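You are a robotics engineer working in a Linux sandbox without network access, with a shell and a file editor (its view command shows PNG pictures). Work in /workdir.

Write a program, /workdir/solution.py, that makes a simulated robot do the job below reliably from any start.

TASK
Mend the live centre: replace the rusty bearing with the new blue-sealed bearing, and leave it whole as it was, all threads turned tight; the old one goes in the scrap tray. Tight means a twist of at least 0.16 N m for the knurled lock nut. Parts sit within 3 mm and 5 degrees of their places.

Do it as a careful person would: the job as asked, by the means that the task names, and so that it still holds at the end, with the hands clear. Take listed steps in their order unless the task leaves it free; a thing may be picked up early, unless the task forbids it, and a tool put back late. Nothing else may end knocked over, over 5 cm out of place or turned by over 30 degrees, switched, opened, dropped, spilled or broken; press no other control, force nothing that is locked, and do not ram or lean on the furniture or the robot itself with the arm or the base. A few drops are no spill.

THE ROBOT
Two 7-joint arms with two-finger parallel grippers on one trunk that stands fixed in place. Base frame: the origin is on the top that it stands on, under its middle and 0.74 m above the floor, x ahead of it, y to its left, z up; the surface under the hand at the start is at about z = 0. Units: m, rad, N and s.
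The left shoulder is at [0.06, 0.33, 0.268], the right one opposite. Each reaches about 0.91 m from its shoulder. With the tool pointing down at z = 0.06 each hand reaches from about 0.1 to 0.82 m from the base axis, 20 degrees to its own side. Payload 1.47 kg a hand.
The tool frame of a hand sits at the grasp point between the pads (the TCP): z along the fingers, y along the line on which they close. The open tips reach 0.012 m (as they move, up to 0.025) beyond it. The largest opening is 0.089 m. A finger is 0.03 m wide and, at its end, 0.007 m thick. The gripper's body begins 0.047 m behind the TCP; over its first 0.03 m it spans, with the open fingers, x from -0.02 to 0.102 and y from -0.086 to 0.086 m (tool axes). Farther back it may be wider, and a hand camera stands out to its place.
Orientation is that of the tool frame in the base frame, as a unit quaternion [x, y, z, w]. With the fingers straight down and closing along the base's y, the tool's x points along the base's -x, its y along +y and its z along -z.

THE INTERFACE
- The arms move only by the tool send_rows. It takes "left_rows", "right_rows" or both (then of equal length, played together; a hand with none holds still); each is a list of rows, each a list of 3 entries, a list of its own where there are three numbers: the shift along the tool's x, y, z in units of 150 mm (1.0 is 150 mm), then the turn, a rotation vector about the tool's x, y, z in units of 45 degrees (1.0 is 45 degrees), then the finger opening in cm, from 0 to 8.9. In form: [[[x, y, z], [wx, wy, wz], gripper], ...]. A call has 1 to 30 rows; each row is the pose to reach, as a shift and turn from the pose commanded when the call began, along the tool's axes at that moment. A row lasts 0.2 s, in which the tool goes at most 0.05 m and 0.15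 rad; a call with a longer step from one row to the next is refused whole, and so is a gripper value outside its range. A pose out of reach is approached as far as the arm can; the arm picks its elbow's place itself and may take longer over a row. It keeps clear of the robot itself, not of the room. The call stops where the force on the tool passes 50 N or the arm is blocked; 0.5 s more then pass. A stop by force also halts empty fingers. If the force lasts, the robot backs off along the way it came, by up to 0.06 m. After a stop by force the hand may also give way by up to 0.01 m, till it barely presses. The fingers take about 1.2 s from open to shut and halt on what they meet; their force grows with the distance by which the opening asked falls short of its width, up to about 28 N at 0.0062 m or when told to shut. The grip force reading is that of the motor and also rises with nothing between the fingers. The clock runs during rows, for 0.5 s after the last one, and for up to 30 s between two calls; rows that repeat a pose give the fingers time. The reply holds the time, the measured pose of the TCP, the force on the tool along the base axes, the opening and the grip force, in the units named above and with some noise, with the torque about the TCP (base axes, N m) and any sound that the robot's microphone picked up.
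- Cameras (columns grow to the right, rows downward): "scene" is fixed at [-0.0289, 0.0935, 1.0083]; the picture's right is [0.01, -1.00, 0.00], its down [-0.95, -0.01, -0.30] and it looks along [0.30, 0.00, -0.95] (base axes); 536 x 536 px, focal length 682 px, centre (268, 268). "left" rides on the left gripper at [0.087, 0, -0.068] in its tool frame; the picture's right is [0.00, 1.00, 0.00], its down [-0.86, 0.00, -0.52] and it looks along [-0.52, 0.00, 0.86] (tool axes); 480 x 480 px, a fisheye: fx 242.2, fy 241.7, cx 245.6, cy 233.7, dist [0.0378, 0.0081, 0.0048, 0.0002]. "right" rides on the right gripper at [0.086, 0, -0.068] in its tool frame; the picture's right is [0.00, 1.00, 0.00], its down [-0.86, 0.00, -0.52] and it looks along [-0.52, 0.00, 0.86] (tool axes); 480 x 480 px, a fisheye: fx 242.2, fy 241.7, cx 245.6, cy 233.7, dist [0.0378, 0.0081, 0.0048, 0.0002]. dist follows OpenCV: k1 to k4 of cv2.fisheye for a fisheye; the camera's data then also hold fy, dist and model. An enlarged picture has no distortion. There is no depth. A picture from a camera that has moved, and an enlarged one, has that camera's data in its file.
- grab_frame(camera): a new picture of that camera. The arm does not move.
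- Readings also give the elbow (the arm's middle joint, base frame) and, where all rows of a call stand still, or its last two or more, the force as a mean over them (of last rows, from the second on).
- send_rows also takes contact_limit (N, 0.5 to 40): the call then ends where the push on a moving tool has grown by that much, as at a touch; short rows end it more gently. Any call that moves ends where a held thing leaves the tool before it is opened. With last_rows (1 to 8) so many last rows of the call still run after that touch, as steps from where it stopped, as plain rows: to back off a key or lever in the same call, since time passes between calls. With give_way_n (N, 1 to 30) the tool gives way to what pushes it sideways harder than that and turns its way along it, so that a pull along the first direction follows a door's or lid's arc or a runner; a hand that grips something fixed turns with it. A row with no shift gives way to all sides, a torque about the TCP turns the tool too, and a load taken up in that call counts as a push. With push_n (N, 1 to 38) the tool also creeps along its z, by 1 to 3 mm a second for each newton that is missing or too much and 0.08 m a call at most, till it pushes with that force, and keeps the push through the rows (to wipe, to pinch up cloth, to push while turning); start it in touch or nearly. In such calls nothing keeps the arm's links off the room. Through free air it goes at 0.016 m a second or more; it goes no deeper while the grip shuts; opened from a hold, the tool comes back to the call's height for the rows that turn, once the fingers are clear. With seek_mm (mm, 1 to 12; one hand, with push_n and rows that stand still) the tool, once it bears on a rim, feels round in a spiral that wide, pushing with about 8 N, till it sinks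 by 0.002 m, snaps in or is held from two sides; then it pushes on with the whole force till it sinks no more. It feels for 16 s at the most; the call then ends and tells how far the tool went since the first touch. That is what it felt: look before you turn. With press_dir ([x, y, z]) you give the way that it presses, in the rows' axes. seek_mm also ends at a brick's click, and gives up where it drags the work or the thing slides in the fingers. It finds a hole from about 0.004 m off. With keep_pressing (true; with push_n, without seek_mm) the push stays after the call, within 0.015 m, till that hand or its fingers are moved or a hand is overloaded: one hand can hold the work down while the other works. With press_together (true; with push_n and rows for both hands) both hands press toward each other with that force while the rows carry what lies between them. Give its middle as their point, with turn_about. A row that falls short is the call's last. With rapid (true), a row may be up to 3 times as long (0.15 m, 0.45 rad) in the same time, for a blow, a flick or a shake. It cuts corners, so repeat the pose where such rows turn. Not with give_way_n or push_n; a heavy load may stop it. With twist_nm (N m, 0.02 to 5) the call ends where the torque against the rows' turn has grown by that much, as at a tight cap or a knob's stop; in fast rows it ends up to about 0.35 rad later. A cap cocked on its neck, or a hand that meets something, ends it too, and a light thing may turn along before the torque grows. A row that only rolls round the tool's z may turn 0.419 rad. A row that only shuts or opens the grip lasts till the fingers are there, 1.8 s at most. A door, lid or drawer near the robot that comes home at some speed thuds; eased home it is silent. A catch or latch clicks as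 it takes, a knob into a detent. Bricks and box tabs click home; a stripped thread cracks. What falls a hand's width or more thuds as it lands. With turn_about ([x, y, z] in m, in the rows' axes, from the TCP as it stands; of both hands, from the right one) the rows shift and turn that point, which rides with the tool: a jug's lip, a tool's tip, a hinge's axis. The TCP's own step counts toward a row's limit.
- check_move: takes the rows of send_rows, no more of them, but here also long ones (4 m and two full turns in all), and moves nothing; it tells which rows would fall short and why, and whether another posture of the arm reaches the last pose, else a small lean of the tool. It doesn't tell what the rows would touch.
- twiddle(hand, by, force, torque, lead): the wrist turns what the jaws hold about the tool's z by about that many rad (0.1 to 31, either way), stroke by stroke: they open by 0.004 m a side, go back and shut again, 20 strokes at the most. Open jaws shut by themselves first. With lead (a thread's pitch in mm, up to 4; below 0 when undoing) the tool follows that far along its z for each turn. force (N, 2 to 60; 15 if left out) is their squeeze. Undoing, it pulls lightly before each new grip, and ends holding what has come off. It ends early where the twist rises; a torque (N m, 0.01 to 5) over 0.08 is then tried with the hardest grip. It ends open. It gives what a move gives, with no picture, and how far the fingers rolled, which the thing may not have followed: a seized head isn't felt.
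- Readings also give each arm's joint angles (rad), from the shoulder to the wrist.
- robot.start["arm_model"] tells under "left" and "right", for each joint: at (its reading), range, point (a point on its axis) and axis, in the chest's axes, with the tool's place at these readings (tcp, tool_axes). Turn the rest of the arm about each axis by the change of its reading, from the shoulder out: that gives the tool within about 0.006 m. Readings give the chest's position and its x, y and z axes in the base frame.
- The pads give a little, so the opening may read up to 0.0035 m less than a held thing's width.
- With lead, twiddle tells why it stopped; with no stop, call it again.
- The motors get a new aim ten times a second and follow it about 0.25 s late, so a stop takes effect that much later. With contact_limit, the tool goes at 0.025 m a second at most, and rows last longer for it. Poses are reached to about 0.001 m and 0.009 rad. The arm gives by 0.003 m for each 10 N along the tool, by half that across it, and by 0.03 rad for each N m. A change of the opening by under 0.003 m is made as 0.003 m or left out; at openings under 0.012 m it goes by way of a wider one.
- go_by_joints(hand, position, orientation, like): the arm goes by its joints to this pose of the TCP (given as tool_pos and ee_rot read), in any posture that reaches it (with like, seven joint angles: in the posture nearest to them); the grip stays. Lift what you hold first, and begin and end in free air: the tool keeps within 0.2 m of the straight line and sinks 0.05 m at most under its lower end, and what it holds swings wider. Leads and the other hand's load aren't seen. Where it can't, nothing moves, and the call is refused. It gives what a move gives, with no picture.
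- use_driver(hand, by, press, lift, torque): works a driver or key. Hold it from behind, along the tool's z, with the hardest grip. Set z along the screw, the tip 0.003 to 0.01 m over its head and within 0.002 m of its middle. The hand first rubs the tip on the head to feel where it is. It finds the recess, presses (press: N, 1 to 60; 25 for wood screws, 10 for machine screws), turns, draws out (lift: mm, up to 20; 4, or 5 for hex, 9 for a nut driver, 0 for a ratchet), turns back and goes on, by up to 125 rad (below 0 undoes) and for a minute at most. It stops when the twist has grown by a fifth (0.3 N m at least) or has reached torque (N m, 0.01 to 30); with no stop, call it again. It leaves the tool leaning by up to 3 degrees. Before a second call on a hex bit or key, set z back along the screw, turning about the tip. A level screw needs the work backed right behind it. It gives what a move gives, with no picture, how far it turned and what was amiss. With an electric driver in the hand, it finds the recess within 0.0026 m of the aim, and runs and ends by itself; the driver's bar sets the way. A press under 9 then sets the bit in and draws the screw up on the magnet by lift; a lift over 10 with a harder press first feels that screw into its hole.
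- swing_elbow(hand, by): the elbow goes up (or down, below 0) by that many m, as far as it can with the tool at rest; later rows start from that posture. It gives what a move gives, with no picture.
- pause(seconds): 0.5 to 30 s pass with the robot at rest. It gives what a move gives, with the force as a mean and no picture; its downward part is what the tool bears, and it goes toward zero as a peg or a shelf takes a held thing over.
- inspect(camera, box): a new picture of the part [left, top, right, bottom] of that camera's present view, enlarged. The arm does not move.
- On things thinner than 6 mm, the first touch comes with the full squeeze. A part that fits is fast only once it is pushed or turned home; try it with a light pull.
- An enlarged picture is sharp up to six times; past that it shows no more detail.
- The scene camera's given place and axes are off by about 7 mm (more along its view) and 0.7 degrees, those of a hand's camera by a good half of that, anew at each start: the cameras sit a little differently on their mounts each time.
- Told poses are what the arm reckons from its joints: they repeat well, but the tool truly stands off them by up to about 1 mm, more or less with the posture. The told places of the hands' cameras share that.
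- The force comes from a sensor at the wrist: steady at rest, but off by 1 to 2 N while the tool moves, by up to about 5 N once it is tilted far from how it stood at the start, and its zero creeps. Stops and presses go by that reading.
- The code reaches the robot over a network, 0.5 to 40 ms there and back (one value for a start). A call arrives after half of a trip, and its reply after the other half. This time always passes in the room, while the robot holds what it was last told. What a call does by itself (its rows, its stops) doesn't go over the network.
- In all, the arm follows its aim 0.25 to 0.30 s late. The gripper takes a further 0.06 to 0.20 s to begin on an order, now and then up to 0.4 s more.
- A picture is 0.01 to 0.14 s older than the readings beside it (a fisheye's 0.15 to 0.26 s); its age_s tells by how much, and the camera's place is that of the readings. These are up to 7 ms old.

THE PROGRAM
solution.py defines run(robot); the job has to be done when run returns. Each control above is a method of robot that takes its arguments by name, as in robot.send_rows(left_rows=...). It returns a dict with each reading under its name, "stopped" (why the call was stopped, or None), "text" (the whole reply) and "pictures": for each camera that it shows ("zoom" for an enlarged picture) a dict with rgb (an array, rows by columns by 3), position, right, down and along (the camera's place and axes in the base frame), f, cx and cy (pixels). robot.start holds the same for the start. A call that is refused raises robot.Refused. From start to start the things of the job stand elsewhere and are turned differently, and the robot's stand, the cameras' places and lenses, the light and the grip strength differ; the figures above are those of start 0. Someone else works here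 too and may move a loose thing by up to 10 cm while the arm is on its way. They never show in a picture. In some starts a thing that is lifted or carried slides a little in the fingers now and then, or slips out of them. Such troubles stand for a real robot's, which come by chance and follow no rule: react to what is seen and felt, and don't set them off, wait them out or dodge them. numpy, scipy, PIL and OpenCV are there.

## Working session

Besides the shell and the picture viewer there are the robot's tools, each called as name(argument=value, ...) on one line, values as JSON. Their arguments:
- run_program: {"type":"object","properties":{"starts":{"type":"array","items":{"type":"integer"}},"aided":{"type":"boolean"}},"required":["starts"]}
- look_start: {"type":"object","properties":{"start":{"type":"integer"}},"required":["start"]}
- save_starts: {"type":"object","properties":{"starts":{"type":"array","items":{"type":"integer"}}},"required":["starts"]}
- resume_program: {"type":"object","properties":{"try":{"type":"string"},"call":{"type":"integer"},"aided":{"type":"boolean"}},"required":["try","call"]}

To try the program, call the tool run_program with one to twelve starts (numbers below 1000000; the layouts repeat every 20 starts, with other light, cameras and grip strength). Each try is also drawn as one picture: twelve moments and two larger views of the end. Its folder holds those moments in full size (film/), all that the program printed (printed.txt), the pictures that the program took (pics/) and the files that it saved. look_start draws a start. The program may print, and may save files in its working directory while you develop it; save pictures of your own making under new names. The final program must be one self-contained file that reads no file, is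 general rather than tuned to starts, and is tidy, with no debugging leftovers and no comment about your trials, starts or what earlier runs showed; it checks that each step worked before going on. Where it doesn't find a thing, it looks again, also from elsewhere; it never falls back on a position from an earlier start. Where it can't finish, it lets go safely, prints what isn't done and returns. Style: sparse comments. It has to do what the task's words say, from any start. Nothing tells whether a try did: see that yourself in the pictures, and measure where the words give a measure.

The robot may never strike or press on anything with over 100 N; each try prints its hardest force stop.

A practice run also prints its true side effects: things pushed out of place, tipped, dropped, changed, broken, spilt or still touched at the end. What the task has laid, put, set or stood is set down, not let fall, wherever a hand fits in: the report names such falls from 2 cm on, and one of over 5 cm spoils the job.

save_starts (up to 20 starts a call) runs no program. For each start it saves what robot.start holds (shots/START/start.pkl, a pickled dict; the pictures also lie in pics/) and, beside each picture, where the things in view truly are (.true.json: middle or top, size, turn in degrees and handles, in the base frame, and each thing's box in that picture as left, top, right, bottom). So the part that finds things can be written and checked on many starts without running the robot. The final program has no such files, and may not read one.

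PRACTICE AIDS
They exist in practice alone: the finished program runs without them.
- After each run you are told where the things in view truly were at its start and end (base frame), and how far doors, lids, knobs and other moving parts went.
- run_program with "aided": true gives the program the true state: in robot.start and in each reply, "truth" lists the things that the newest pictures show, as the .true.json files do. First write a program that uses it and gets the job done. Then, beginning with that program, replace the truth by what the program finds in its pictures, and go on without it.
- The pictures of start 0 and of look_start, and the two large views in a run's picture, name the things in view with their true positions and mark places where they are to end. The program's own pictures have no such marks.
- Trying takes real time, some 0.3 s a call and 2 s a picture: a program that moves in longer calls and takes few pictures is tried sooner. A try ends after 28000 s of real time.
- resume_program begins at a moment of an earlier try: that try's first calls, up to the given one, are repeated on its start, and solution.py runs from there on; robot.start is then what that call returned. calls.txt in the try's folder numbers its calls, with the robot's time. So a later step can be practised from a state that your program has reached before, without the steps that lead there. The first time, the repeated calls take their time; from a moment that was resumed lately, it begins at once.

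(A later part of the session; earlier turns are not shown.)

```bash
cd /workdir && cat dev/p4.py
```

```text
# ---------------------------------------------------------------- the job

HOVER = 0.112
STROKE = 2.5
QUARTER = np.pi / 2
TIGHT = 0.16
PITCHES = [0, -0.2, 0.2, -0.4, 0.4, -0.55, 0.55, -0.7, 0.7, -0.85, 0.85]
SHIFTS = [0, -0.006, 0.006, -0.011, 0.011]
HEADINGS = np.arange(6) * np.pi / 3


def axis_in_hand(part, rots):
    """The part's axis in the tool's axes. Unless it is sided, the end nearer to the hand counts as its top."""
    axes = part.frame[:, 2] @ rots
    return axes * np.where(part.sided | (axes @ [0.3, 0, -1] > 0), 1, -1)[..., None]


def landing(part, axes):
    """The pitch at which the hand puts a part down, and the tilt at which that will rest: on foot, side or head."""
    skew, endwise = np.arctan2(axes[..., 0], -axes[..., 2]), abs(axes[..., 1]) > 0.7
    low, high, slack = (-0.45, 0.87, 0.72) if part.squat else (-0.7, 1.2, 0.2)
    lean = abs(skew - np.clip(skew, low, high))
    tilt = np.select([endwise, lean < slack, lean < QUARTER + 0.3], [QUARTER, 0, QUARTER], np.pi)
    return np.clip(skew - np.copysign(tilt, skew), low, high) * ~endwise, tilt


def pick_poses(part, pitches=(0,), shifts=(0,)):
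    """Tool poses that take a part with the ends of the pads, and how awkward each is."""
    middle, axis = part.solid()[0], part.frame[:, 2]
    tilt = np.arccos(np.clip(axis[2], -1, 1))
    headings, foot = np.arange(16) * np.pi / 8, middle + (part.hold - TIP - part.height / 2) * UP
    if np.sin(tilt) > 0.1:
        endwise = part.squat and abs(axis[2]) < 0.2
        headings = np.arctan2(axis[1], axis[0]) + QUARTER * np.arange(0, 4, 1 if endwise else 2)
        foot = middle - 0.65 * part.rest(tilt) * UP - (0 if part.squat else 0.008) * axis
    heading, shift, pitch = lattice(headings, shifts, pitches).reshape(-1, 3).T
    rots = rz(heading) @ DOWN @ ry(pitch)
    slope, axes = rots[:, 2, :1], axis_in_hand(part, rots)
    foot = foot + shift[:, None] * rz(heading)[:, :, 0] + UP * (0.015 * abs(slope) - 0.016 * slope ** 2)
    places = foot - TIP * rots[:, :, 2] + 0.016 * slope * rots[:, :, 0]
    skew = np.arccos(np.clip(-axes[:, 2], -1, 1))
    return places, rots, tilt + skew + landing(part, axes)[1] + abs(slope[:, 0]) / 2 + 40 * abs(shift)


def put_poses(grip, bases, frames):
    rots = frames @ DOWN @ ry(np.arctan2(grip[1][0], -grip[1][2]))
    return bases - rots @ grip[0], rots


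class Job:
    def __init__(self, robot):
        self.link = Link(robot)
        self.arms = [Arm(self.link, name) for name in ('left', 'right')]
        self.things = make_things()
        self.plate, self.tray, self.spindle, self.cone, self.nut, self.red, self.spacer, self.rusty, self.blue = self.things
        self.stack = [self.spindle, self.rusty, self.spacer, self.red, self.nut, self.cone]
        self.arm = self.room = self.pilot = None
        self.zooms, self.blocked, self.shunned = [], [], []
        self.centred = False

    def steps(self):
        yield 'find the live centre', self.survey
        for part in (self.cone, self.nut, self.red, self.spacer):
            yield f'take off the {part.name}', lambda part=part: self.persist(self.put_by, part)
        yield 'put the rusty bearing in the scrap tray', lambda: self.persist(self.scrap, self.rusty)
        for part in (self.blue, self.spacer, self.red, self.nut, self.cone):
            yield f'fit the {part.name}', lambda part=part: self.persist(self.fit_on, part)

    # Finding things

    def others(self, thing):
        return [other for other in (self.things if isinstance(thing, Part) else (self.plate, self.tray))
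                if other.base is not None and other is not thing]

    def spot(self, thing, views, middle, reach, step=0.0025, least=0.48):
        finds = [find for view in views for find in search([view], thing, self.others(thing), middle, reach, step)]
        score, base, frame = max(finds, key=lambda find: find[0], default=(0, None, None))
        if score > least:
            thing.base, thing.frame = base, frame
        return score > least

    def glance(self):
        scene = View(self.link('grab_frame', camera='scene')['pictures']['scene'])
        return [scene, *[arm.look() for arm in self.arms]]

    def survey(self):
        pictures = self.link.readings['pictures']
        views = [View(pictures['scene']), *[View(pictures[arm.name], arm.pose()) for arm in self.arms]]
        for roll in (0.9, 0.9, 0.9, None):
            if self.spot(self.plate, views, [0.25, 0], 0.8):
                break
            if roll is None:
                raise Trouble('the live centre is not to be seen')
            for arm in self.arms:
                arm.line(arm.pos + 0.03 * UP, rz(-roll * arm.sign * np.sign(arm.read('joint angles')[6])) @ arm.rot)
            views = self.glance()
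        self.room = Room(self.plate.base, self.arms)
        self.take_in(views)
        self.choose_arm()
        self.calibrate()

    def take_in(self, views):
        for view in views:
            self.room.add_view(view)
        self.set_axis(self.plate.base)
        for thing in (self.tray, self.blue):
            self.spot(thing, views, self.plate.base, 0.5)
        for thing in (self.plate, self.tray, self.blue):
            if thing.base is not None:
                self.room.account_for(thing.solid())
        self.room.raise_walls(self.plate)

    def choose_arm(self):
        """Takes the arm that reaches everything most easily and moves the other one out of its way."""
        places = [thing.base for thing in (self.plate, self.tray, self.blue) if thing.base is not None]

        def effort(arm):
            own, other = [np.linalg.norm((places - arm.shoulder * [1, side, 1])[:, :2], axis=1) for side in (1, -1)]
            awkward = (own - 0.42) ** 2 + 5 * np.maximum(abs(own - 0.45) - 0.21, 0) + 2 * np.maximum(0.25 - other, 0)
            return arm.effort(arm.posture(*pick_poses(self.rusty)[:2])).min() + awkward.sum()

        self.arm, idle = sorted(self.arms, key=effort)
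        self.pilot = Pilot(self.arm, idle, self.room, self.things)
        pilot = Pilot(idle, self.arm, self.room, self.things)
        spots = np.concatenate([ring(radius, 0.48, 15, 1.85) for radius in (0.27, 0.33, 0.4)])
        spots, rots = np.repeat(idle.shoulder * FLAT + spots, len(YAWS), 0), np.tile(YAWS @ DOWN, (len(spots), 1, 1))
        joints = idle.posture(spots, rots)
        middles, radii = idle.spheres(joints, idle.opening)
        gap = np.min([distance(middles, rod(self.arm.shoulder + 0.2 * UP, place + 0.45 * UP, 0.0)) for place in places], 0)
        nearness = (np.maximum(0.45 + radii - gap, 0) ** 2).sum(-1)
        pilot.hover(spots, rots, 0.0, idle.opening, 15 * nearness)

    def tour(self, middle, headings, radius, height):
        """Yields views of a place from those of the headings that the hand can get to."""
        places = middle * FLAT + rz(headings) @ [radius, 0, height]
        rots = rz(headings + np.pi) @ DOWN
        joints = self.arm.posture(places, rots)
        cost = self.pilot.strain(joints, self.arm.opening)
        order = [k for k in np.argsort(joints[:, 6]) if cost[k] < np.clip(np.sort(cost)[1] + 0.1, 2, 10)]
        gaps = abs(joints[order, 6] - self.arm.read('joint angles')[6])
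        for k in order[::-1] if order and gaps[-1] < gaps[0] else order:
            if self.pilot.travel(places[k], rots[k]):
                view = self.arm.look()
                self.room.add_view(view)
                yield view

    def calibrate(self):
        """Finds the spindle's axis, and with it how the hand's camera sits on its mount."""
        arm, plate = self.arm, self.plate
        views = []
        for view in self.tour(plate.base, np.linspace(-1.75, 1.75, 5), 0.15, 0.34):
            views.append(view)
            self.zooms.append(arm.zoom(view, plate.base + 0.04 * UP, 0.1))
        if not self.spot(plate, views, plate.base, 0.1):
            raise Trouble('the live centre is not to be seen from above')
        self.take_in(views)
        for view in self.tour(plate.base, np.arange(5) * np.pi * 0.4, 0.0, 0.17):
            self.zooms.append(arm.zoom(view, plate.base + 0.04 * UP, 0.095))
        if self.fit_mount(0.02, (0.012, 0.008, 0.005, 0.003, 0.0015, 0.0015)) < 0.4:
            raise Trouble('the live centre does not look as it should')
        for view in views:
            view.remount(arm.mount)
        self.take_in(views)

    def fit_mount(self, doubt, reaches):
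        arm, plate = self.arm, self.plate

        def model(x):
            base = np.array([x[6], x[7], 0.0])
            for zoom in self.zooms:
                zoom.remount(x[:6])
            return [edge for zoom in self.zooms for edge in plate.edges(zoom, base, rz(x[8]) @ plate.frame)
                    + self.cone.edges(zoom, base + self.cone.seat * UP, np.eye(3))]

        spread = np.array([0.004] * 3 + [0.008] * 3 + [doubt, doubt, 0.2])
        x, share = fit(model, [*arm.mount, *plate.base[:2], 0], spread, reaches)
        arm.mount, plate.frame = x[:6], rz(x[8]) @ plate.frame
        self.set_axis(np.array([x[6], x[7], 0.0]))
        return share

    def set_axis(self, base):
        self.plate.base = base
        for part in self.stack:
            part.base, part.frame = base + part.seat * UP, np.eye(3)

    def confirm(self, thing):
        """Looks whether a thing still stands upright in its place, and measures that in an enlarged picture."""
        view = self.arm.look()
        zoom = self.arm.zoom(view, thing.solid()[0], thing.size + 0.03)
        if not self.spot(thing, [view, zoom], thing.base, 0.025, 0.001, 0.7 if thing is self.tray else 0.4):
            return False
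        x, share = fit(lambda x: thing.edges(zoom, thing.base + [x[0], x[1], 0], rz(x[2]) @ thing.frame), np.zeros(3),
                       np.array([0.01, 0.01, 0.2 if thing is self.tray else 1e-4]), (0.006, 0.003, 0.0015, 0.001))
        thing.base, thing.frame = thing.base + [x[0], x[1], 0], rz(x[2]) @ thing.frame
        return share > 0.35

    def hunt(self, thing):
        """Looks all round for a thing that may have moved or fallen, and closely at whatever may be it."""
        last, thing.base = self.plate.base if thing.base is None else thing.base, None
        others, finds = self.others(thing), []
        middles = last, self.plate.base, *self.plate.base + ring(0.25, count=4)
        for middle, least in zip(middles, (0.4, 0.3, 0.3, 0.3, 0.25, 0.2)):
            pairs = [(view, self.arm.zoom(view, middle * FLAT, 0.16)) for view in self.tour(middle, HEADINGS, 0.1, 0.3)]
            for views, reach in zip(zip(*pairs), (0.55, 0.18)):
                finds += [(score, base + thing.height / 2 * frame[:, 2], frame)
                          for score, base, frame in search(views, thing, others, middle, reach, 0.004, 2, True)]
            finds.sort(key=lambda find: find[0])
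            while finds and finds[-1][0] > least:
                _, centre, frame = finds.pop()
                if self.room.gap(centre[None] + 0.1 * UP) > 0 and self.examine(thing, centre, frame):
                    return
                others.append(replace(self.spindle, base=centre * FLAT, radius=0.008))
                finds = [find for find in finds if np.linalg.norm(find[1] - centre) > 0.015]
        raise Trouble(f'the {thing.name} is not to be found')

    def examine(self, thing, middle, frame):
        """Looks at a place from close by, in case of doubt twice. Returns whether the thing is there, and notes how."""
        zooms = []
        for headings, radius, height in ((HEADINGS, 0.095, 0.22), (HEADINGS + 0.5, 0.175, 0.33)):
            zooms += [self.arm.zoom(view, middle, thing.size + 0.05)
                      for view in self.tour(middle, headings, radius - thing.size, height)]
            score, base, frame = locate(zooms, thing, self.others(thing), middle, frame)
            middle = base + thing.height / 2 * frame[:, 2]
            if len(zooms) > 3 and not 0.33 < score < 0.7:
                break
        if score > 0.47:
            thing.base, thing.frame = base, frame
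        return score > 0.47

    # Handling parts

    def lower(self, pos, guarded=0.035, limit=5, step=0.003):
        """Goes down to a place, the last part of the way by feel. Returns how far above it the hand stopped."""
        arm = self.arm
        if arm.pos[2] < pos[2] + guarded or arm.line(pos + guarded * way_back(arm.rot)):
            arm.line(pos, step=step, contact_limit=limit)
        return arm.pose()[0][2] - pos[2]

    def rise(self, height):
        if height > self.arm.pos[2] + 0.002:
            self.arm.line(self.arm.pos + (height - self.arm.pos[2]) * way_back(self.arm.rot), step=0.015)

    def take(self, part, pos):
        arm = self.arm
        self.blocked.append((pos, arm.rot))
        if self.lower(pos, 2 * part.size + 0.01) > 0.003:
            raise Mishap(f'the fingers met something on the way to the {part.name}')
        arm.still(opening=0.0)
        axis = axis_in_hand(part, arm.rot)
        if not -0.005 < arm.excess(part, axis) < 0.0013:
            raise Mishap(f'the fingers have not closed on the {part.name} as they should')
        self.blocked.pop()
        arm.held, self.centred = part, False
        arm.grip = (part.solid()[0] - arm.pos) @ arm.rot * [1, 0, 1] - part.height / 2 * axis, axis

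    def centre(self, part):
        """Grips a standing part again after a quarter turn, which leaves it in the middle of the hand."""
        arm = self.arm
        first = arm.pose()[0]
        arm.opening = 2 * part.radius + 0.012
        arm.follow([(arm.pos, arm.rot, arm.opening), *self.roll(QUARTER)])
        arm.still(opening=0.0)
        second, rot = arm.pose()
        arm.grip, self.centred = (np.array([(first - second) @ rot[:, 0], 0, arm.grip[0][2]]), -UP), True

    def release(self):
        arm, part = self.arm, self.arm.held
        pos, rot = arm.pose()
        part.base, part.frame = pos + rot @ arm.grip[0], np.eye(3)
        arm.held = None
        arm.still(opening=2 * part.radius + 0.014)
        self.rise(max(HOVER, part.base[2] + part.height) + part.hold)

    def pull_off(self, part):
        arm = self.arm
        arm.still(1, 2 * part.radius + 0.016)
        places, rots, _ = pick_poses(part)
        lift = max(HOVER - part.base[2], 0.02)
        best = self.pilot.hover(places, rots, max(lift, part.height - part.hold + 0.035), arm.opening, spare=self.stack)
        self.take(part, places[best])
        self.stack.remove(part)
        if not arm.line(places[best] + lift * UP, step=0.005):
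            self.release()
            raise Mishap(f'the {part.name} does not come off')

    def hover_to_pick(self, part):
        """Returns where the hand has to go down to, and whether it has room for a quarter turn there."""
        places, rots, awkward = pick_poses(part, PITCHES, SHIFTS)
        turning = self.pilot.turning_cost(places, rots, QUARTER, 2 * part.radius + 0.012, [part]) + 100 * awkward
        sides = np.outer([-1, 1], part.radius + np.array([0.002, 0.006])).ravel()
        swept = places[:, None] + lattice([-0.012, 0.012], sides, [0.019]).reshape(-1, 3) @ rots.transpose(0, 2, 1)
        gap = clearance(self.others(part), swept).min(1)
        slanted = rots[:, 2, 2] > -0.998
        extra = np.where(turning < 1, turning, 3 + 3 * awkward + 3 * slanted * (part.frame[2, 2] > 0.99))
        extra += np.maximum(4 - 700 * gap, 0) ** 2
        for place, rot in self.blocked:
            extra = extra + 15 * np.exp(-np.linalg.norm(places - place, axis=1) / 0.006 - abs(rots - rot).max((1, 2)) / 0.4)
        best = self.pilot.hover(places, rots, HOVER, self.arm.opening, extra, [part])
        return places[best], turning[best] < 1

    def pick_up(self, part):
        self.arm.still(1, 2 * part.radius + 0.018)
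        if part.base is None:
            self.hunt(part)
        elif part.frame[2, 2] > 0.99:
            self.hover_to_pick(part)
            if not self.confirm(part):
                self.hunt(part)
        place, roomy = self.hover_to_pick(part)
        self.take(part, place)
        if roomy:
            self.centre(part)
        else:
            self.shunned.append(place * FLAT)
        self.rise(self.arm.pos[2] + HOVER)

    def fetch(self, part):
        if self.arm.held:
            return
        if part not in self.stack:
            self.pick_up(part)
        elif part is self.nut:
            self.unscrew()
        else:
            self.pull_off(part)

    def set_down(self, pos):
        short = self.lower(pos - 0.008 * way_back(self.arm.rot), 0.033, 4)
        if not 0.0005 < short < 0.021:
            raise Mishap(f'the {self.arm.held.name} was not felt to land')
        self.release()

    def free_spots(self, part):
        """The best places on the bench for putting a part by, and their costs."""
        spots = self.plate.base + np.concatenate([ring(radius, count=24) for radius in np.arange(0.1, 0.44, 0.03)])
        room = np.min([distance(spots, thing.solid()) - 0.03 * (thing is self.cone) for thing in self.others(part)], 0)
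        room = np.minimum(room, self.room.gap(spots + 0.01 * UP)) - part.radius - 0.03 * (part is self.cone)
        reach = np.linalg.norm((spots - self.arm.shoulder)[:, :2], axis=1)
        ways = np.linspace(self.arm.pos * FLAT, spots, 8) + 0.25 * UP
        narrows = np.maximum(0.1 - clearance([self.room, self.pilot.other], ways), 0).mean(0)
        lengths = np.linalg.norm(spots - self.plate.base, axis=1) + np.linalg.norm(ways[-1] - ways[0], axis=1)
        cost = (np.maximum(5 - 100 * room, 0) ** 2 + 5 * lengths + 100 * narrows
                + 100 * np.maximum(abs(reach - 0.45) - 0.17, 0))
        for spot in self.shunned:
            cost += 20 * (np.linalg.norm(spots - spot, axis=1) < 0.05)
        keep = np.argsort(cost)[:120]
        return spots[keep], cost[keep]

    def park(self, part):
        """Puts a part on the bench, as upright as the grip allows. One that is set on its rim is left to settle."""
        arm = self.arm
        spots, extra = self.free_spots(part)
        spots, flat = np.repeat(spots, len(YAWS), 0), np.tile(YAWS @ DOWN, (len(spots), 1, 1))
        opening = 2 * part.radius + 0.024
        retaking = self.pilot.turning_cost(spots + part.hold * UP, flat, QUARTER, opening)
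        retaking += self.pilot.approach_cost(spots + part.hold * UP, flat, HOVER, opening)
        extra = extra + np.minimum(2 * retaking.reshape(len(extra), -1).min(1), 30 if part.sided else 8)
        base, axis = arm.grip
        pitch, tilt = landing(part, axis)
        rots = flat @ ry(pitch)
        axes = rots @ axis
        places = spots + part.rest(np.arccos(np.clip(axes[0, 2], -1, 1))) * UP - rots @ (base + part.height / 2 * axis)
        places[:, 2] = np.maximum(places[:, 2], TIP * np.cos(pitch) + 0.015 * abs(np.sin(pitch)))
        best = self.pilot.hover(places, rots, HOVER, opening, np.repeat(extra, len(YAWS)))
        self.shunned.append(spots[best])
        self.set_down(places[best])
        part.frame = rz(np.arctan2(axes[best, 1], axes[best, 0])) @ ry(tilt)
        part.base = self.shunned.pop() + part.rest(tilt) * UP - part.height / 2 * part.frame[:, 2]

    def put_by(self, part):
        """Stands a part on the bench, by way of its side if it is held the wrong way round."""
        for _ in range(4):
            self.fetch(part)
            self.park(part)
            if part.frame[2, 2] > 0.99:
                return
        raise Mishap(f'the {part.name} could not be stood up')

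    def hover_over_tray(self, part):
        arm, tray = self.arm, self.tray
        leans = np.repeat([0, -0.15, 0.15, -0.3, 0.3, -0.45, 0.45], len(YAWS))
        frames = turn(leans[:, None] * unit(np.cross(UP, tray.base - arm.shoulder))) @ np.tile(YAWS, (7, 1, 1))
        floor = UP * (tray.floor + part.radius * np.sin(abs(leans)))[:, None]
        places, rots = put_poses(arm.grip, tray.base + floor, frames)
        extra = 4 * abs(leans) + 2 * (rots[:, :, 1] @ tray.frame[:, 1]) ** 2
        return places[self.pilot.hover(places, rots, HOVER, 2 * part.radius + 0.014, extra, [tray])]

    def is_scrapped(self, part):
        return (not self.arm.held and self.tray.base is not None and self.tray.covers(part.base)
                and part.solid()[0][2] < self.tray.floor + part.height)

    def scrap(self, part):
        tray = self.tray
        self.fetch(part)
        if self.arm.grip[1][2] > -0.9:
            self.put_by(part)
            self.pick_up(part)
        if tray.base is None:
            self.hunt(tray)
        self.hover_over_tray(part)
        if not self.confirm(tray):
            self.hunt(tray)
        self.set_down(self.hover_over_tray(part))
        part.base[2] = tray.floor
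        if not self.confirm(tray):
            self.hunt(tray)
        if not self.is_scrapped(part):
            raise Mishap(f'the {part.name} is not in the tray')

    def fit_on(self, part):
        retrying = self.arm.held
        self.fetch(part)
        if retrying or self.arm.grip[1][2] > -0.998 or (part.sided and not self.centred):
            self.put_by(part)
            self.pick_up(part)
        if self.arm.grip[1][2] > -0.998:
            raise Mishap(f'the {part.name} could not be taken from straight above')
        if part is self.nut:
            self.screw_on()
        else:
            self.slide_on(part)
        self.release()
        if not self.feel_for(part) or abs(part.base[2] - part.seat) > 0.0025:
            raise Mishap(f'the {part.name} does not lie on its seat')

    def slide_on(self, part):
        """Lowers a part over the spindle. Where it catches on a shoulder, feels round for the way on."""
        arm = self.arm
        places, rots = put_poses(arm.grip, self.plate.base + (part.seat - 0.003) * UP, YAWS)
        best = self.pilot.hover(places, rots, HOVER - part.seat + 0.003, 2 * part.radius + 0.014, spare=self.stack)
        seat = places[best]
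        for width in (3, 3, 5):
            if self.lower(seat, 1, 8, 0.002) > 0.005:
                arm.still(5, push_n=10, seek_mm=width)
            if arm.pos[2] < seat[2] + 0.009:
                return
            arm.line(seat * FLAT + (arm.pos[2] + 0.005) * UP, rots[best])
        raise Mishap(f'the {part.name} does not go down to its seat')

    def feel_for(self, part):
        """Feels for a part with the fingertips astride the spindle. Returns whether it is there, and notes how high."""
        arm = self.arm
        below = self.plate.base + (part.seat + part.shoulder + TIP - 0.006) * UP
        lift = SPINDLE_TOP + 0.03 - part.seat
        self.rise(below[2] + lift)
        arm.still(1, 0.024)
        self.stack = [other for other in self.stack if other is not part]
        part.base, part.frame = self.plate.base + SPINDLE_TOP * UP, np.eye(3)
        self.pilot.hover(np.tile(below, (len(YAWS), 1)), YAWS @ DOWN, lift, arm.opening, spare=[*self.stack, part])
        short = self.lower(below, 1)
        self.rise(below[2] + lift)
        part.base[2] = part.seat + short - 0.006
        if short > 0.003:
            self.stack.append(part)
        return short > 0.003

    # The nut

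    def roll(self, angle, step=0.418, lead=0.0):
        """Poses that turn the hand about the upright, anticlockwise from above, rising by the lead at each turn."""
        arm = self.arm
        angles = np.linspace(0, angle, int(abs(angle) / step) + 2)[1:]
        return [(arm.pos + lead * a / (2 * np.pi) * UP, rz(a) @ arm.rot, arm.opening) for a in angles]

    def hover_for_nut(self, angle):
        """Goes over the spindle, turned so that the wrist is free for a stroke."""
        arm, nut = self.arm, self.nut
        rots = YAWS @ DOWN
        places = self.plate.base + nut.seat * UP - rots @ (arm.grip[0] if arm.held else nut.hold * UP)
        turning = self.pilot.turning_cost(places, rots, angle, 0.045, self.stack)
        self.pilot.hover(places, rots, HOVER - nut.seat, 0.045, turning, self.stack)

    def regrip(self, rot, height):
        """Opens the hand, turns it back and shuts it on the nut again. Returns the force and twist while it was open."""
        arm = self.arm
        arm.opening = 2 * self.nut.radius + 0.012
        back = self.roll(Rotation.from_matrix(rot @ arm.rot.T).as_rotvec()[2])
        pos = self.plate.base + (height + self.nut.hold) * UP
        arm.follow([(arm.pos, arm.rot, arm.opening), *back, (pos, rot, arm.opening)])
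        zero = arm.read('wrist_force')[2], arm.read('ft_torque')[2]
        arm.still(1, 0.0)
        return zero

    def unscrew(self):
        arm, nut = self.arm, self.nut
        arm.still(1, 2 * nut.radius + 0.014)
        self.hover_for_nut(STROKE)
        start, weight = arm.rot, arm.read('wrist_force')[2]
        self.take(nut, nut.base + nut.hold * UP)
        height, centres = nut.base[2], []
        for stroke in range(26):
            before = arm.pose()[0]
            poses = self.roll(STROKE, 0.418 if stroke else 0.12, PITCH)
            arm.follow([*poses, *[(poses[-1][0] + 0.003 * UP, *poses[-1][1:])] * 3])
            height = min(height + PITCH * STROKE / (2 * np.pi), SPINDLE_TOP)
            if weight - arm.read('wrist_force')[2] < 3 and arm.line(arm.pos + 0.012 * UP, step=0.002, contact_limit=6):
                self.stack.remove(nut)
                arm.grip = nut.hold * UP, -UP
                self.fit_mount(1e-6, (0.003, 0.0015, 0.0015))
                self.rise(HOVER + nut.hold)
                return
            # A nut that sits off the hand's axis leads the hand round the spindle's.
            after, rot = arm.pose()
            chord = start[:, 0] - rot[:, 0]
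            offset = (after - before) @ chord / (chord @ chord)
            centres.append((before + after + offset * (start[:, 0] + rot[:, 0])) / 2)
            self.set_axis(np.mean(centres[len(centres) // 2:], 0) * FLAT)
            weight, _ = self.regrip(start, height)
        self.release()
        raise Mishap('the lock nut does not come off')

    def screw_on(self):
        arm, nut = self.arm, self.nut
        self.hover_for_nut(-STROKE)
        start, height = arm.rot, SPINDLE_TOP
        if self.lower(arm.pos + (nut.seat + 0.003 - HOVER) * UP, 1, 4, 0.002) < 0.004:
            arm.grip = arm.grip[0] - nut.height * UP, UP
            raise Mishap('the lock nut slides over the thread, so it may be upside down')
        for stroke in range(26):
            free = arm.follow(self.roll(-STROKE, 0.418 if stroke else 0.1, PITCH), twist_nm=0.12)
            height = max(height - free * PITCH * STROKE / (2 * np.pi), nut.seat)
            _, zero = self.regrip(start, height)
            if not free:
                if self.tighten(zero):
                    return
                self.regrip(start, height)
        self.release()
        raise Mishap('the lock nut does not come tight')

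    def tighten(self, zero):
        """Turns on in small steps and reads the twist at rest. Returns whether the nut has borne enough of it."""
        most = 0.0
        for _ in range(35):
            self.arm.follow(self.roll(-0.04) * 3)
            most = max(most, self.arm.read('ft_torque')[2] - zero)
            if most > 2 * TIGHT:
                break
        print(f'The lock nut has taken {most:.2f} N m.')
        return most > 1.4 * TIGHT

    # Seeing it through

    def persist(self, step, part):
        for attempt in range(12):
            try:
                if attempt:
                    self.recover(part)
                return step(part)
            except Mishap as mishap:
                print(f'Trying again: {mishap}.')
        if not (part is self.rusty and self.is_scrapped(part)):
            raise Trouble(f'the {part.name} could not be handled')
        self.rise(HOVER + part.hold)

    def recover(self, part):
        """Backs off and, unless the hand still holds the part, finds out where it has got to."""
        arm, last = self.arm, part.base
        if arm.held:
            self.rise(HOVER + part.hold)
            return
        if not arm.opening:
            arm.still(1, 2 * part.radius + 0.016)
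        if not self.feel_for(part):
            part.base = last
            self.hunt(part)

    def withdraw(self):
        """Puts down what the hand may still hold and takes the hand clear."""
        arm = self.arm
        with suppress(Mishap):
            if arm.held:
                self.rise(HOVER + arm.held.hold)
                self.park(arm.held)
        with suppress(Mishap):
            if arm.held:
                arm.line(arm.pos * FLAT, step=0.003, contact_limit=4)
                self.release()
        self.rise(0.22)


def run(robot):
    job = Job(robot)
    steps = list(job.steps())
    try:
        while steps:
            steps[0][1]()
            steps.pop(0)
        print('The live centre is mended.')
    except (Trouble, Mishap, robot.Refused) as trouble:
        print(f'Giving up: {trouble}. Not done: {"; ".join(name for name, _ in steps)}.')
    if job.arm:
        job.withdraw()
```

```bash
cd /workdir && cat dev/p1.py dev/p2.py
```

```text
"""Mend the live centre: strip the spindle, swap the rusty bearing for the blue one and build it up again."""
import time
from contextlib import suppress
from dataclasses import dataclass, replace

import cv2
import numpy as np
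from scipy.ndimage import distance_transform_edt, map_coordinates, maximum_filter
from scipy.optimize import least_squares
from scipy.spatial.transform import Rotation

UP = np.array([0.0, 0.0, 1.0])
FLAT = np.array([1.0, 1.0, 0.0])
DOWN = np.diag([-1.0, 1.0, -1.0])


def unit(v):
    return v / (np.linalg.norm(v, axis=-1, keepdims=True) + 1e-12)


def dot(a, b):
    return (a * b).sum(-1)


def turn(vector):
    return Rotation.from_rotvec(np.reshape(vector, (-1, 3))).as_matrix().reshape(*np.shape(vector), 3)


def rz(angle):
    return turn(np.multiply.outer(angle, UP))


def ry(angle):
    return turn(np.multiply.outer(angle, [0.0, 1.0, 0.0]))


def ring(radius, z=0.0, count=12, span=np.pi):
    angles = (np.arange(count) + 0.5) / count * 2 * span - span
    return np.stack([radius * np.cos(angles), radius * np.sin(angles), np.full(count, z)], 1)


def lattice(*axes):
    return np.stack(np.meshgrid(*axes, indexing='ij'), -1)


# ---------------------------------------------------------------- seeing

# A colour is a measure of red, blue, lightness and local contrast, taken against the green bench, and the span over
# which it sets in.
COLOURS = {
    'bench': (lambda r, b, v, c: -np.hypot(r, b) + np.minimum(v + 1.5, 0), -0.15, -0.09),
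    'open': (lambda r, b, v, c: cv2.erode(-np.hypot(r, b) + np.minimum(v + 1.5, 0), np.ones((5, 5))), -0.16, -0.12),
    'blue': (lambda r, b, v, c: b - r, 0.1, 0.28),
    'not-blue': (lambda r, b, v, c: r - b, -0.4, -0.2),
    'red': (lambda r, b, v, c: r + np.minimum(b, 0), 0.35, 0.55),
    'not-red': (lambda r, b, v, c: -r, -0.65, -0.45),
    'brass': (lambda r, b, v, c: -b, 0.2, 0.45),
    'glare': (lambda r, b, v, c: v, 0.35, 0.5),
    'rust': (lambda r, b, v, c: -np.hypot(r - 0.44, b), -0.24, -0.15),
    'grey': (lambda r, b, v, c: r + b, 0.08, 0.22),
    'steel': (lambda r, b, v, c: -np.hypot(r - 0.22, b - 0.14) + np.minimum(v + 0.6, 0), -0.2, -0.13),
    'dark': (lambda r, b, v, c: -v, 0.5, 0.85),
    'black': (lambda r, b, v, c: -v - 4 * np.maximum(np.maximum(abs(r - b), r) - 0.28, 0), 0.5, 0.8),
    'line': (lambda r, b, v, c: -c, 0.04, 0.16),
}


class View:
    """A picture, with its camera's place corrected by a shift and a turn in the axes of the tool that carries it."""

    def __init__(self, picture, tool=(np.full(3, 9.0), np.eye(3)), mount=np.zeros(6), bench=None):
        logs = np.log(cv2.GaussianBlur(picture['rgb'].astype(np.float32), (0, 0), 0.7) + 8)
        tint = np.dstack([logs[..., 0] - logs[..., 1], logs[..., 2] - logs[..., 1], logs[..., 1]])
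        if bench is None:
            green = (tint[..., 0] < -0.08) & (tint[..., 0] + tint[..., 1] < -0.2) & (tint[..., 1] < -0.03)
            green &= tint[..., 2] > 3.5
            bench = np.median(tint[green], 0) if green.sum() > 300 else np.array([-0.17, -0.17, 4.9])
        self.picture, self.tool, self.bench = picture, tool, bench
        self.tint = [*np.moveaxis(tint - bench, -1, 0), tint[..., 2] - cv2.GaussianBlur(tint[..., 2], (0, 0), 4)]
        self.layers = {}
        self.remount(mount)

    def remount(self, mount):
        told = np.array([self.picture[k] for k in ('right', 'down', 'along')]).T
        self.eye = np.array(self.picture['position']) + self.tool[1] @ mount[:3]
        self.axes = turn(self.tool[1] @ mount[3:]) @ told

    def project(self, points):
        x, y, z = np.moveaxis((points - self.eye) @ self.axes, -1, 0)
        lens = self.picture
        if lens.get('model') == 'fisheye':
            off = np.hypot(x, y) + 1e-12
            angle = np.minimum(np.arctan2(off, z), 1.6)
            scale = angle * np.polyval([*lens['dist'][::-1], 1], angle ** 2) / off
        else:
            scale = 1 / np.maximum(z, 1e-4)
        return np.stack([lens['cx'] + lens['f'] * scale * x, lens['cy'] + lens.get('fy', lens['f']) * scale * y], -1)

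    def behind_hand(self, points):
        eye, local = (self.eye - self.tool[0]) @ self.tool[1], (points - self.tool[0]) @ self.tool[1]
        crossing = eye + (local - eye) * (eye[0] - 0.015) / (eye[0] - local[..., :1] + 1e-9)
        return (local[..., 0] < 0.015) & (abs(crossing[..., 1]) < 0.08) & (abs(crossing[..., 2] + 0.04) < 0.066)

    def measure(self, colour, points):
        if colour not in self.layers:
            self.layers[colour] = COLOURS[colour][0](*self.tint)
        column, row = np.moveaxis(self.project(points) - 0.5, -1, 0)
        return map_coordinates(self.layers[colour], [row, column], order=1, cval=np.nan)

    def shows(self, colours, points):
        """How surely, from 0 to 1, the points appear in one of the colours."""
        sure = 0.0
        for colour in colours.split():
            _, low, high = COLOURS[colour]
            sure = np.fmax(sure, (self.measure(colour, points) - low) / (high - low))
        return np.minimum(sure, 1)


def scan(view, thing, bases, frames):
    """For each pose, how well the thing's probes and the ground round it show their colours.

    A probe is a set of points, or several such sets that may stand in for each other.
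    """
    bases, frames = thing.facing(bases, frames, view.eye)
    score = 1.0 * ~view.behind_hand(bases + thing.height * frames[:, :, 2])
    toppled = frames[:, 2, 2] < -0.25
    for probes, poses in ((thing.probes, ~toppled), (thing.toppled or thing.probes, toppled)):
        for colour, points in probes:
            keep = poses & (score > 0.15)
            placed = bases[keep, None, None] + points @ frames[keep, None].swapaxes(2, 3)
            score[keep] *= view.shows(colour, placed).max(1).mean(1)
    keep = score > 0.15
    score[keep] *= view.shows(thing.ground, thing.outskirts(bases[keep], frames[keep], view)).mean(1)
    return score * keep


def fit(model, start, spread, reaches):
    """Moves a model's edges onto those in its views. Returns its parameters and the share of edges that match."""
    x, share = np.array(start, float), 0.0
    for reach in reaches:
        steps = np.linspace(-reach, reach, 41)
        marks = []
        for view, points, outward, along, colour, seen in model(x):
            across = unit(np.cross(unit(points - view.eye), along))
            across *= np.sign(dot(across, outward))[:, None]
            values = view.measure(colour, points[:, None] + steps[:, None] * across[:, None])
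            falls = np.nan_to_num(values[:, :-4] - values[:, 4:])
            pick = np.argmax(falls * np.exp(-0.5 * (steps[2:-2] / reach) ** 2), 1)
            strength = falls[np.arange(len(pick)), pick] / (COLOURS[colour][2] - COLOURS[colour][1])
            rays = unit(points + steps[2:-2][pick, None] * across - view.eye) @ view.axes
            marks.append((rays, seen * np.clip(4 * strength - 0.2, 0, 1), seen & np.isfinite(values[:, 20])))

        def misses(x):
            return np.concatenate([dot(points - view.eye, unit(np.cross(rays @ view.axes.T, along)))
                                   for (view, points, _, along, _, _), (rays, _, _) in zip(model(x), marks)])

        weights = np.concatenate([mark[1] for mark in marks])
        scale = reach / 6
        x = least_squares(lambda x: np.concatenate([misses(x) * weights / scale, (x - start) / spread]), x,
                          loss='cauchy', x_scale=spread, max_nfev=12).x
        share = (weights * (abs(misses(x)) < reach / 2)).sum() / max(sum(mark[2].sum() for mark in marks), 1)
    return x, share


# ---------------------------------------------------------------- the things of the job

SPINDLE_TOP = 0.0885
PITCH = 0.00175
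YAWS = rz(np.arange(16) * np.pi / 8)


def distance(points, solid):
    """Distance to a box or cylinder given as (middle, axes, half sizes, radius about its z)."""
    middle, frame, half, radius = solid
    out = abs((points - middle) @ frame) - half
    across = np.linalg.norm(np.maximum(out[..., :2], 0), axis=-1) + np.minimum(out[..., :2].max(-1), 0) - radius
    outside = np.hypot(np.maximum(across, 0), np.maximum(out[..., 2], 0))
    return outside + np.minimum(np.maximum(across, out[..., 2]), 0)


def clearance(things, points):
    return np.min([np.ones(points.shape[:-1]), *[thing.gap(points) for thing in things]], 0)


def rod(start, end, radius):
    start, end = np.array(start, float), np.array(end, float)
    frame = Rotation.align_vectors([unit(end - start)], [UP])[0].as_matrix()
    return (start + end) / 2, frame, np.array([0, 0, np.linalg.norm(end - start) / 2]), radius


@dataclass(eq=False)
class Box:
    """A slab, or a tray if its floor lies below its height."""
    name: str
    half: np.ndarray
    height: float
    floor: float
    colour: str
    probes: list
    ground: str = 'bench'
    base: np.ndarray = None
    frame: np.ndarray = None
    squat = toppled = False

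    @property
    def size(self):
        return np.linalg.norm(self.half)

    def solid(self):
        return self.base + self.height / 2 * UP, self.frame, np.array([*self.half, self.height / 2]), 0.0

    def gap(self, points):
        hollow = self.base, self.frame, np.array([*self.half - 0.004, 1]) * (self.floor < self.height), 0.0
        return np.maximum(distance(points, self.solid()), -distance(points, hollow))

    def covers(self, points):
        return (abs((points - self.base) @ self.frame)[..., :2] < self.half).all(-1)

    def attitudes(self, fallen):
        return np.zeros((18, 3)), rz(np.arange(18) * np.pi / 18)

    def facing(self, bases, frames, eye):
        return bases, frames

    def outskirts(self, bases, frames, view):
        rim = ring(1, count=20)
        rim = rim / abs(rim).max(1, keepdims=True) * [*self.half + 0.016, 0]
        points = bases[:, None] + rim @ frames.transpose(0, 2, 1)
        return points + self.height * UP * (dot(points - bases[:, None], view.eye - points) < 0)[..., None]

    def edges(self, view, base, frame):
        side = np.repeat(frame @ rz(np.arange(4) * np.pi / 2), 16, 0)
        half = np.repeat([self.half, self.half[::-1]] * 2, 16, 0)
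        outward, along = side[:, :, 0], side[:, :, 1]
        points = base + half[:, :1] * outward + half[:, 1:] * np.tile(np.linspace(-0.88, 0.88, 16), 4)[:, None] * along
        points += self.height * UP * (dot(view.eye - points, outward) < 0)[:, None]
        return [(view, points, outward, along, self.colour, np.ones(len(points), bool))]


@dataclass(eq=False)
class Part:
    """A round part. Its circles are (radius, height, colour, colour inside or outside, near or far arc or all)."""
    name: str
    radius: float
    height: float
    seat: float
    hold: float
    circles: list
    probes: list
    ground: str = 'bench blue red'
    sided: bool = False
    toppled: list = None
    base: np.ndarray = None
    frame: np.ndarray = None

    @property
    def size(self):
        return np.hypot(self.radius, self.height / 2)

    @property
    def squat(self):
        return self.height < 2 * self.radius

    @property
    def shoulder(self):
        """The height at which fingertips astride the spindle come to rest on the part."""
        return min(self.height, 0.0767)

    def rest(self, tilt):
        """The height of the middle over the ground. A tall part tapers, so it can lie with its tip down."""
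        ends = np.maximum(np.cos(tilt), -np.cos(tilt) * (1 if self.squat else 0.2))
        return self.radius * abs(np.sin(tilt)) + self.height / 2 * ends

    def solid(self):
        middle = self.base + self.height / 2 * self.frame[:, 2]
        return middle, self.frame, np.array([0, 0, self.height / 2]), self.radius

    def gap(self, points):
        return distance(points, self.solid())

    def attitudes(self, fallen):
        """Ways to stand, lean or lie over a spot: the places of the base and the axes."""
        tilts, count = ((0.35, 0.7, 1.15, np.pi / 2), 16) if self.squat else ((1.15, np.pi / 2, 2.09), 32)
        yaws = rz(np.arange(count) * 2 * np.pi / count)
        frames = np.concatenate([yaws[:1], *[yaws @ ry(tilt) for tilt in tilts if fallen]])
        return self.rest(np.arccos(frames[:, 2, 2:])) * UP - self.height / 2 * frames[:, :, 2], frames

    def facing(self, bases, frames, eye):
        """The same poses with the part's x turned to the eye, and its top too if both ends look alike."""
        axes = frames[:, :, 2]
        flip = (dot(eye - bases, axes) < self.height / 2)[:, None] & self.squat
        bases, axes = bases + self.height * flip * axes, np.where(flip, -axes, axes)
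        sides = unit(np.cross(axes, eye - bases))
        return bases, np.stack([np.cross(sides, axes), sides, axes], -1)

    def outskirts(self, bases, frames, view):
        sight = view.eye - bases - self.height / 2 * frames[:, :, 2]
        margin = 0.0015 + 3 * np.linalg.norm(sight, axis=1)[:, None, None] / view.picture['f']
        rim = ring(1, count=16)
        ends = -np.sign(np.outer(dot(sight, frames[:, :, 2]), rim[:, 0]))[..., None]
        outline = (self.radius + margin) * rim + (self.height / 2 + ends * (self.height / 2 + margin)) * UP
        return bases[:, None] + outline @ frames.transpose(0, 2, 1)

    def edges(self, view, base, frame):
        radial = ring(1, count=48) @ frame.T
        found = []
        for radius, height, colour, side, arc in self.circles:
            points = base + radius * radial + height * frame[:, 2]
            seen = arc * dot(radial, unit(view.eye - points)) > (0.08 if arc else -1)
            found.append((view, points, side * radial, np.cross(frame[:, 2], radial), colour, seen))
        return found


def bearing(name, radius, height, seat, hold, colour, inner, outer):
    circles = [(outer, height - 0.0003, colour, 1, 0), (inner, height - 0.0003, colour, -1, 0)]
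    probes = [(colour, ring((inner + outer) / 2, height)),
              ('not-' + colour, np.array([ring(inner - inset, height, 6) for inset in (0.0013, 0.003)])),
              ('not-' + colour, np.array([ring(radius - inset, height) for inset in (0, 0.0012)]))]
    return Part(name, radius, height, seat, hold, circles, probes)


def sleeve(name, radius, height, seat, hold, colour, bore, shine='', shade='', more=()):
    circles = [(radius, height - 0.0005, colour, 1, -1), (radius, 0.0005, colour, 1, 1),
               (bore, height - 0.0005, colour, -1, 1), (bore, 0.0005, colour, -1, -1), *more]
    wall = max((radius + bore) / 2, radius - 0.003)
    probes = [(f'{colour} {shine}', ring(wall, height - 0.001)), (f'{colour} {shade}', ring(wall, 0.002, 8, 2.0))]
    return Part(name, radius, height, seat, hold, circles, probes)


def make_things():
    slab = lattice([-0.053, -0.035, -0.012, 0.012, 0.035, 0.053], [-0.035, -0.018, 0.0, 0.018, 0.035], [0.014])
    slab = slab.reshape(-1, 3)
    slab = slab[(np.hypot(slab[:, 0], slab[:, 1]) > 0.033) & (abs(slab[:, 0] * slab[:, 1]) < 0.0015)]
    plate = Box('plate', np.array([0.06, 0.0415]), 0.014, 0.014, 'blue', [('blue', slab)])
    tub = lattice([-0.058, -0.03, 0, 0.03, 0.058], [-0.043, -0.022, 0, 0.022, 0.043], [0.027]).reshape(-1, 3)
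    tray = Box('scrap tray', np.array([0.065, 0.05]), 0.028, 0.004, 'red', [('red', tub)])
    cone = Part('cone head', 0.026, 0.089, 0.032, 0.05,
                [(0.026, 0.054, 'grey', 1, 1), (0.026, 0.036, 'dark', -1, 1), (0.026, 0.031, 'dark', 1, 1),
                 (0.006, 0.089, 'grey', 1, -1)],
                [('steel glare', ring(0.004, 0.086, 8)), ('line', ring(0.026, 0.0335, 10, 0.9)),
                 ('steel bench', np.vstack([ring(0.012, 0.078, 6), ring(0.021, 0.062, 6)]))])
    # Tip down, the taper mirrors the bench and the barrel shines instead.
    cone.toppled = [('steel glare', np.vstack([ring(0.026, z, 3, 0.9) for z in (0.003, 0.02, 0.042, 0.051)])),
                    cone.probes[1], (cone.ground, lattice([0], [-0.03, 0.03], [0.005, 0.025, 0.05]).reshape(-1, 3))]
    nut = sleeve('lock nut', 0.0148, 0.013, 0.077, 0.0275, 'black', 0.006,
                 more=[(0.0146, 0.013, 'grey', 1, 1), (0.0065, 0.013, 'grey', -1, -1)])
    nut.probes = [('black steel', ring(0.0115, 0.013)),
                  ('dark', np.vstack([ring(0.0145, 0.005, 6, 0.9), ring(-0.003, 0.013, 3, 1.0)]))]
    cone.sided = nut.sided = True
    red = bearing('red bearing', 0.0175, 0.011, 0.066, 0.0259, 'red', 0.01, 0.0153)
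    spacer = sleeve('spacer', 0.015, 0.018, 0.048, 0.029, 'brass', 0.0103, shine='glare', shade='dark')
    rusty = sleeve('rusty bearing', 0.021, 0.012, 0.036, 0.0253, 'rust', 0.01, shade='dark')
    blue = bearing('blue bearing', 0.021, 0.012, 0.036, 0.0253, 'blue', 0.0125, 0.0183)
    spindle = Part('spindle', 0.016, SPINDLE_TOP, 0.0, 0.0, [], [])
    return plate, tray, spindle, cone, nut, red, spacer, rusty, blue


def vote(views, votes, thing, bases, frames):
    return np.sort([scan(view, thing, bases, frames) for view in views], 0)[-votes:].mean(0)


def polish(views, votes, part, others, base, frame):
    """Lets a part that may be propped up on something drift in place and tilt to where it scores best."""
    noise = np.random.default_rng(0).normal(size=(2, 1500, 3)) * (np.arange(1500) > 0)[:, None]
    for spread in (0.008, 0.006, 0.004, 0.002, 0.001):
        frames = turn(spread / part.size * noise[0]) @ frame
        middles = base + part.height / 2 * frame[:, 2] + spread * noise[1]
        bases = middles - part.height / 2 * frames[:, :, 2]
        score = vote(views, votes, part, bases, frames) * (clearance(others, middles) > 0.004)
        base, frame = bases[np.argmax(score)], frames[np.argmax(score)]
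    (base,), (frame,) = part.facing(base[None], frame[None], base + 9 * UP)
    return score.max(), base, frame


def search(views, thing, others, middle, reach, step, votes=1, fallen=False):
    """Scans round a place for a thing. Returns up to four finds (score, base, axes), by the best views' votes."""
    step *= 3 if isinstance(thing, Box) else 1
    across = np.arange(-reach, reach, step)
    spots = lattice(middle[0] + across, middle[1] + across, [0.0])[:, :, 0]
    tinted = [view.shows(thing.probes[0][0], spots + thing.height / 2 * UP) > 0.5 for view in views]
    spots = spots[maximum_filter(np.any(tinted, 0), int(1.4 * thing.size / step))]
    for other in others:
        if isinstance(other, Box) and isinstance(thing, Part):
            spots[other.covers(spots), 2] = other.floor
    shifts, frames = thing.attitudes(fallen)
    leaning = abs(frames[:, 2, 2] - 0.5) < 0.49
    vacant = clearance(others, spots + 0.01 * UP) > 0.003
    propped = clearance(others, spots + (thing.size + 0.001) * UP) < thing.size
    spot, attitude = np.nonzero(vacant[:, None] & (propped[:, None] | ~leaning))
    batches = zip(*[np.array_split(index, len(spot) // 20000 + 1) for index in (spot, attitude)])
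    score = np.concatenate([vote(views, votes, thing, spots[at] + shifts[how], frames[how]) - 0.04 * leaning[how]
                            for at, how in batches])
    finds = []
    while len(finds) < 4 and score.max(initial=0) > 0.2:
        best = np.argmax(score)
        near = (np.linalg.norm(spots - spots[spot[best]], axis=1) < 0.03)[spot]
        alike = near & (attitude == attitude[best]) & (score > score[best] - 0.03)
        finds.append((score[best], spots[spot[alike]].mean(0) + shifts[attitude[best]], frames[attitude[best]]))
        score[near] = 0
    return finds


def locate(views, thing, others, middle, frame):
    """The score, base and axes of a thing that close views show near a supposed pose."""
    finds = [(0.0, middle - thing.height / 2 * frame[:, 2], frame)]
    if len(views) > 1:
        votes = np.clip(len(views) - 1, 2, 4)
        finds = search(views, thing, others, middle, max(thing.size, 0.02), 0.0015, votes, True)[:1] + finds
        if thing.squat and finds[0][0] < 0.7:
            best = max([polish(views, votes, thing, others, *find[1:]) for find in finds], key=lambda find: find[0])
            if best[0] > max(finds[0][0] + 0.2, 0.62):
                return best
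    return finds[0]
```

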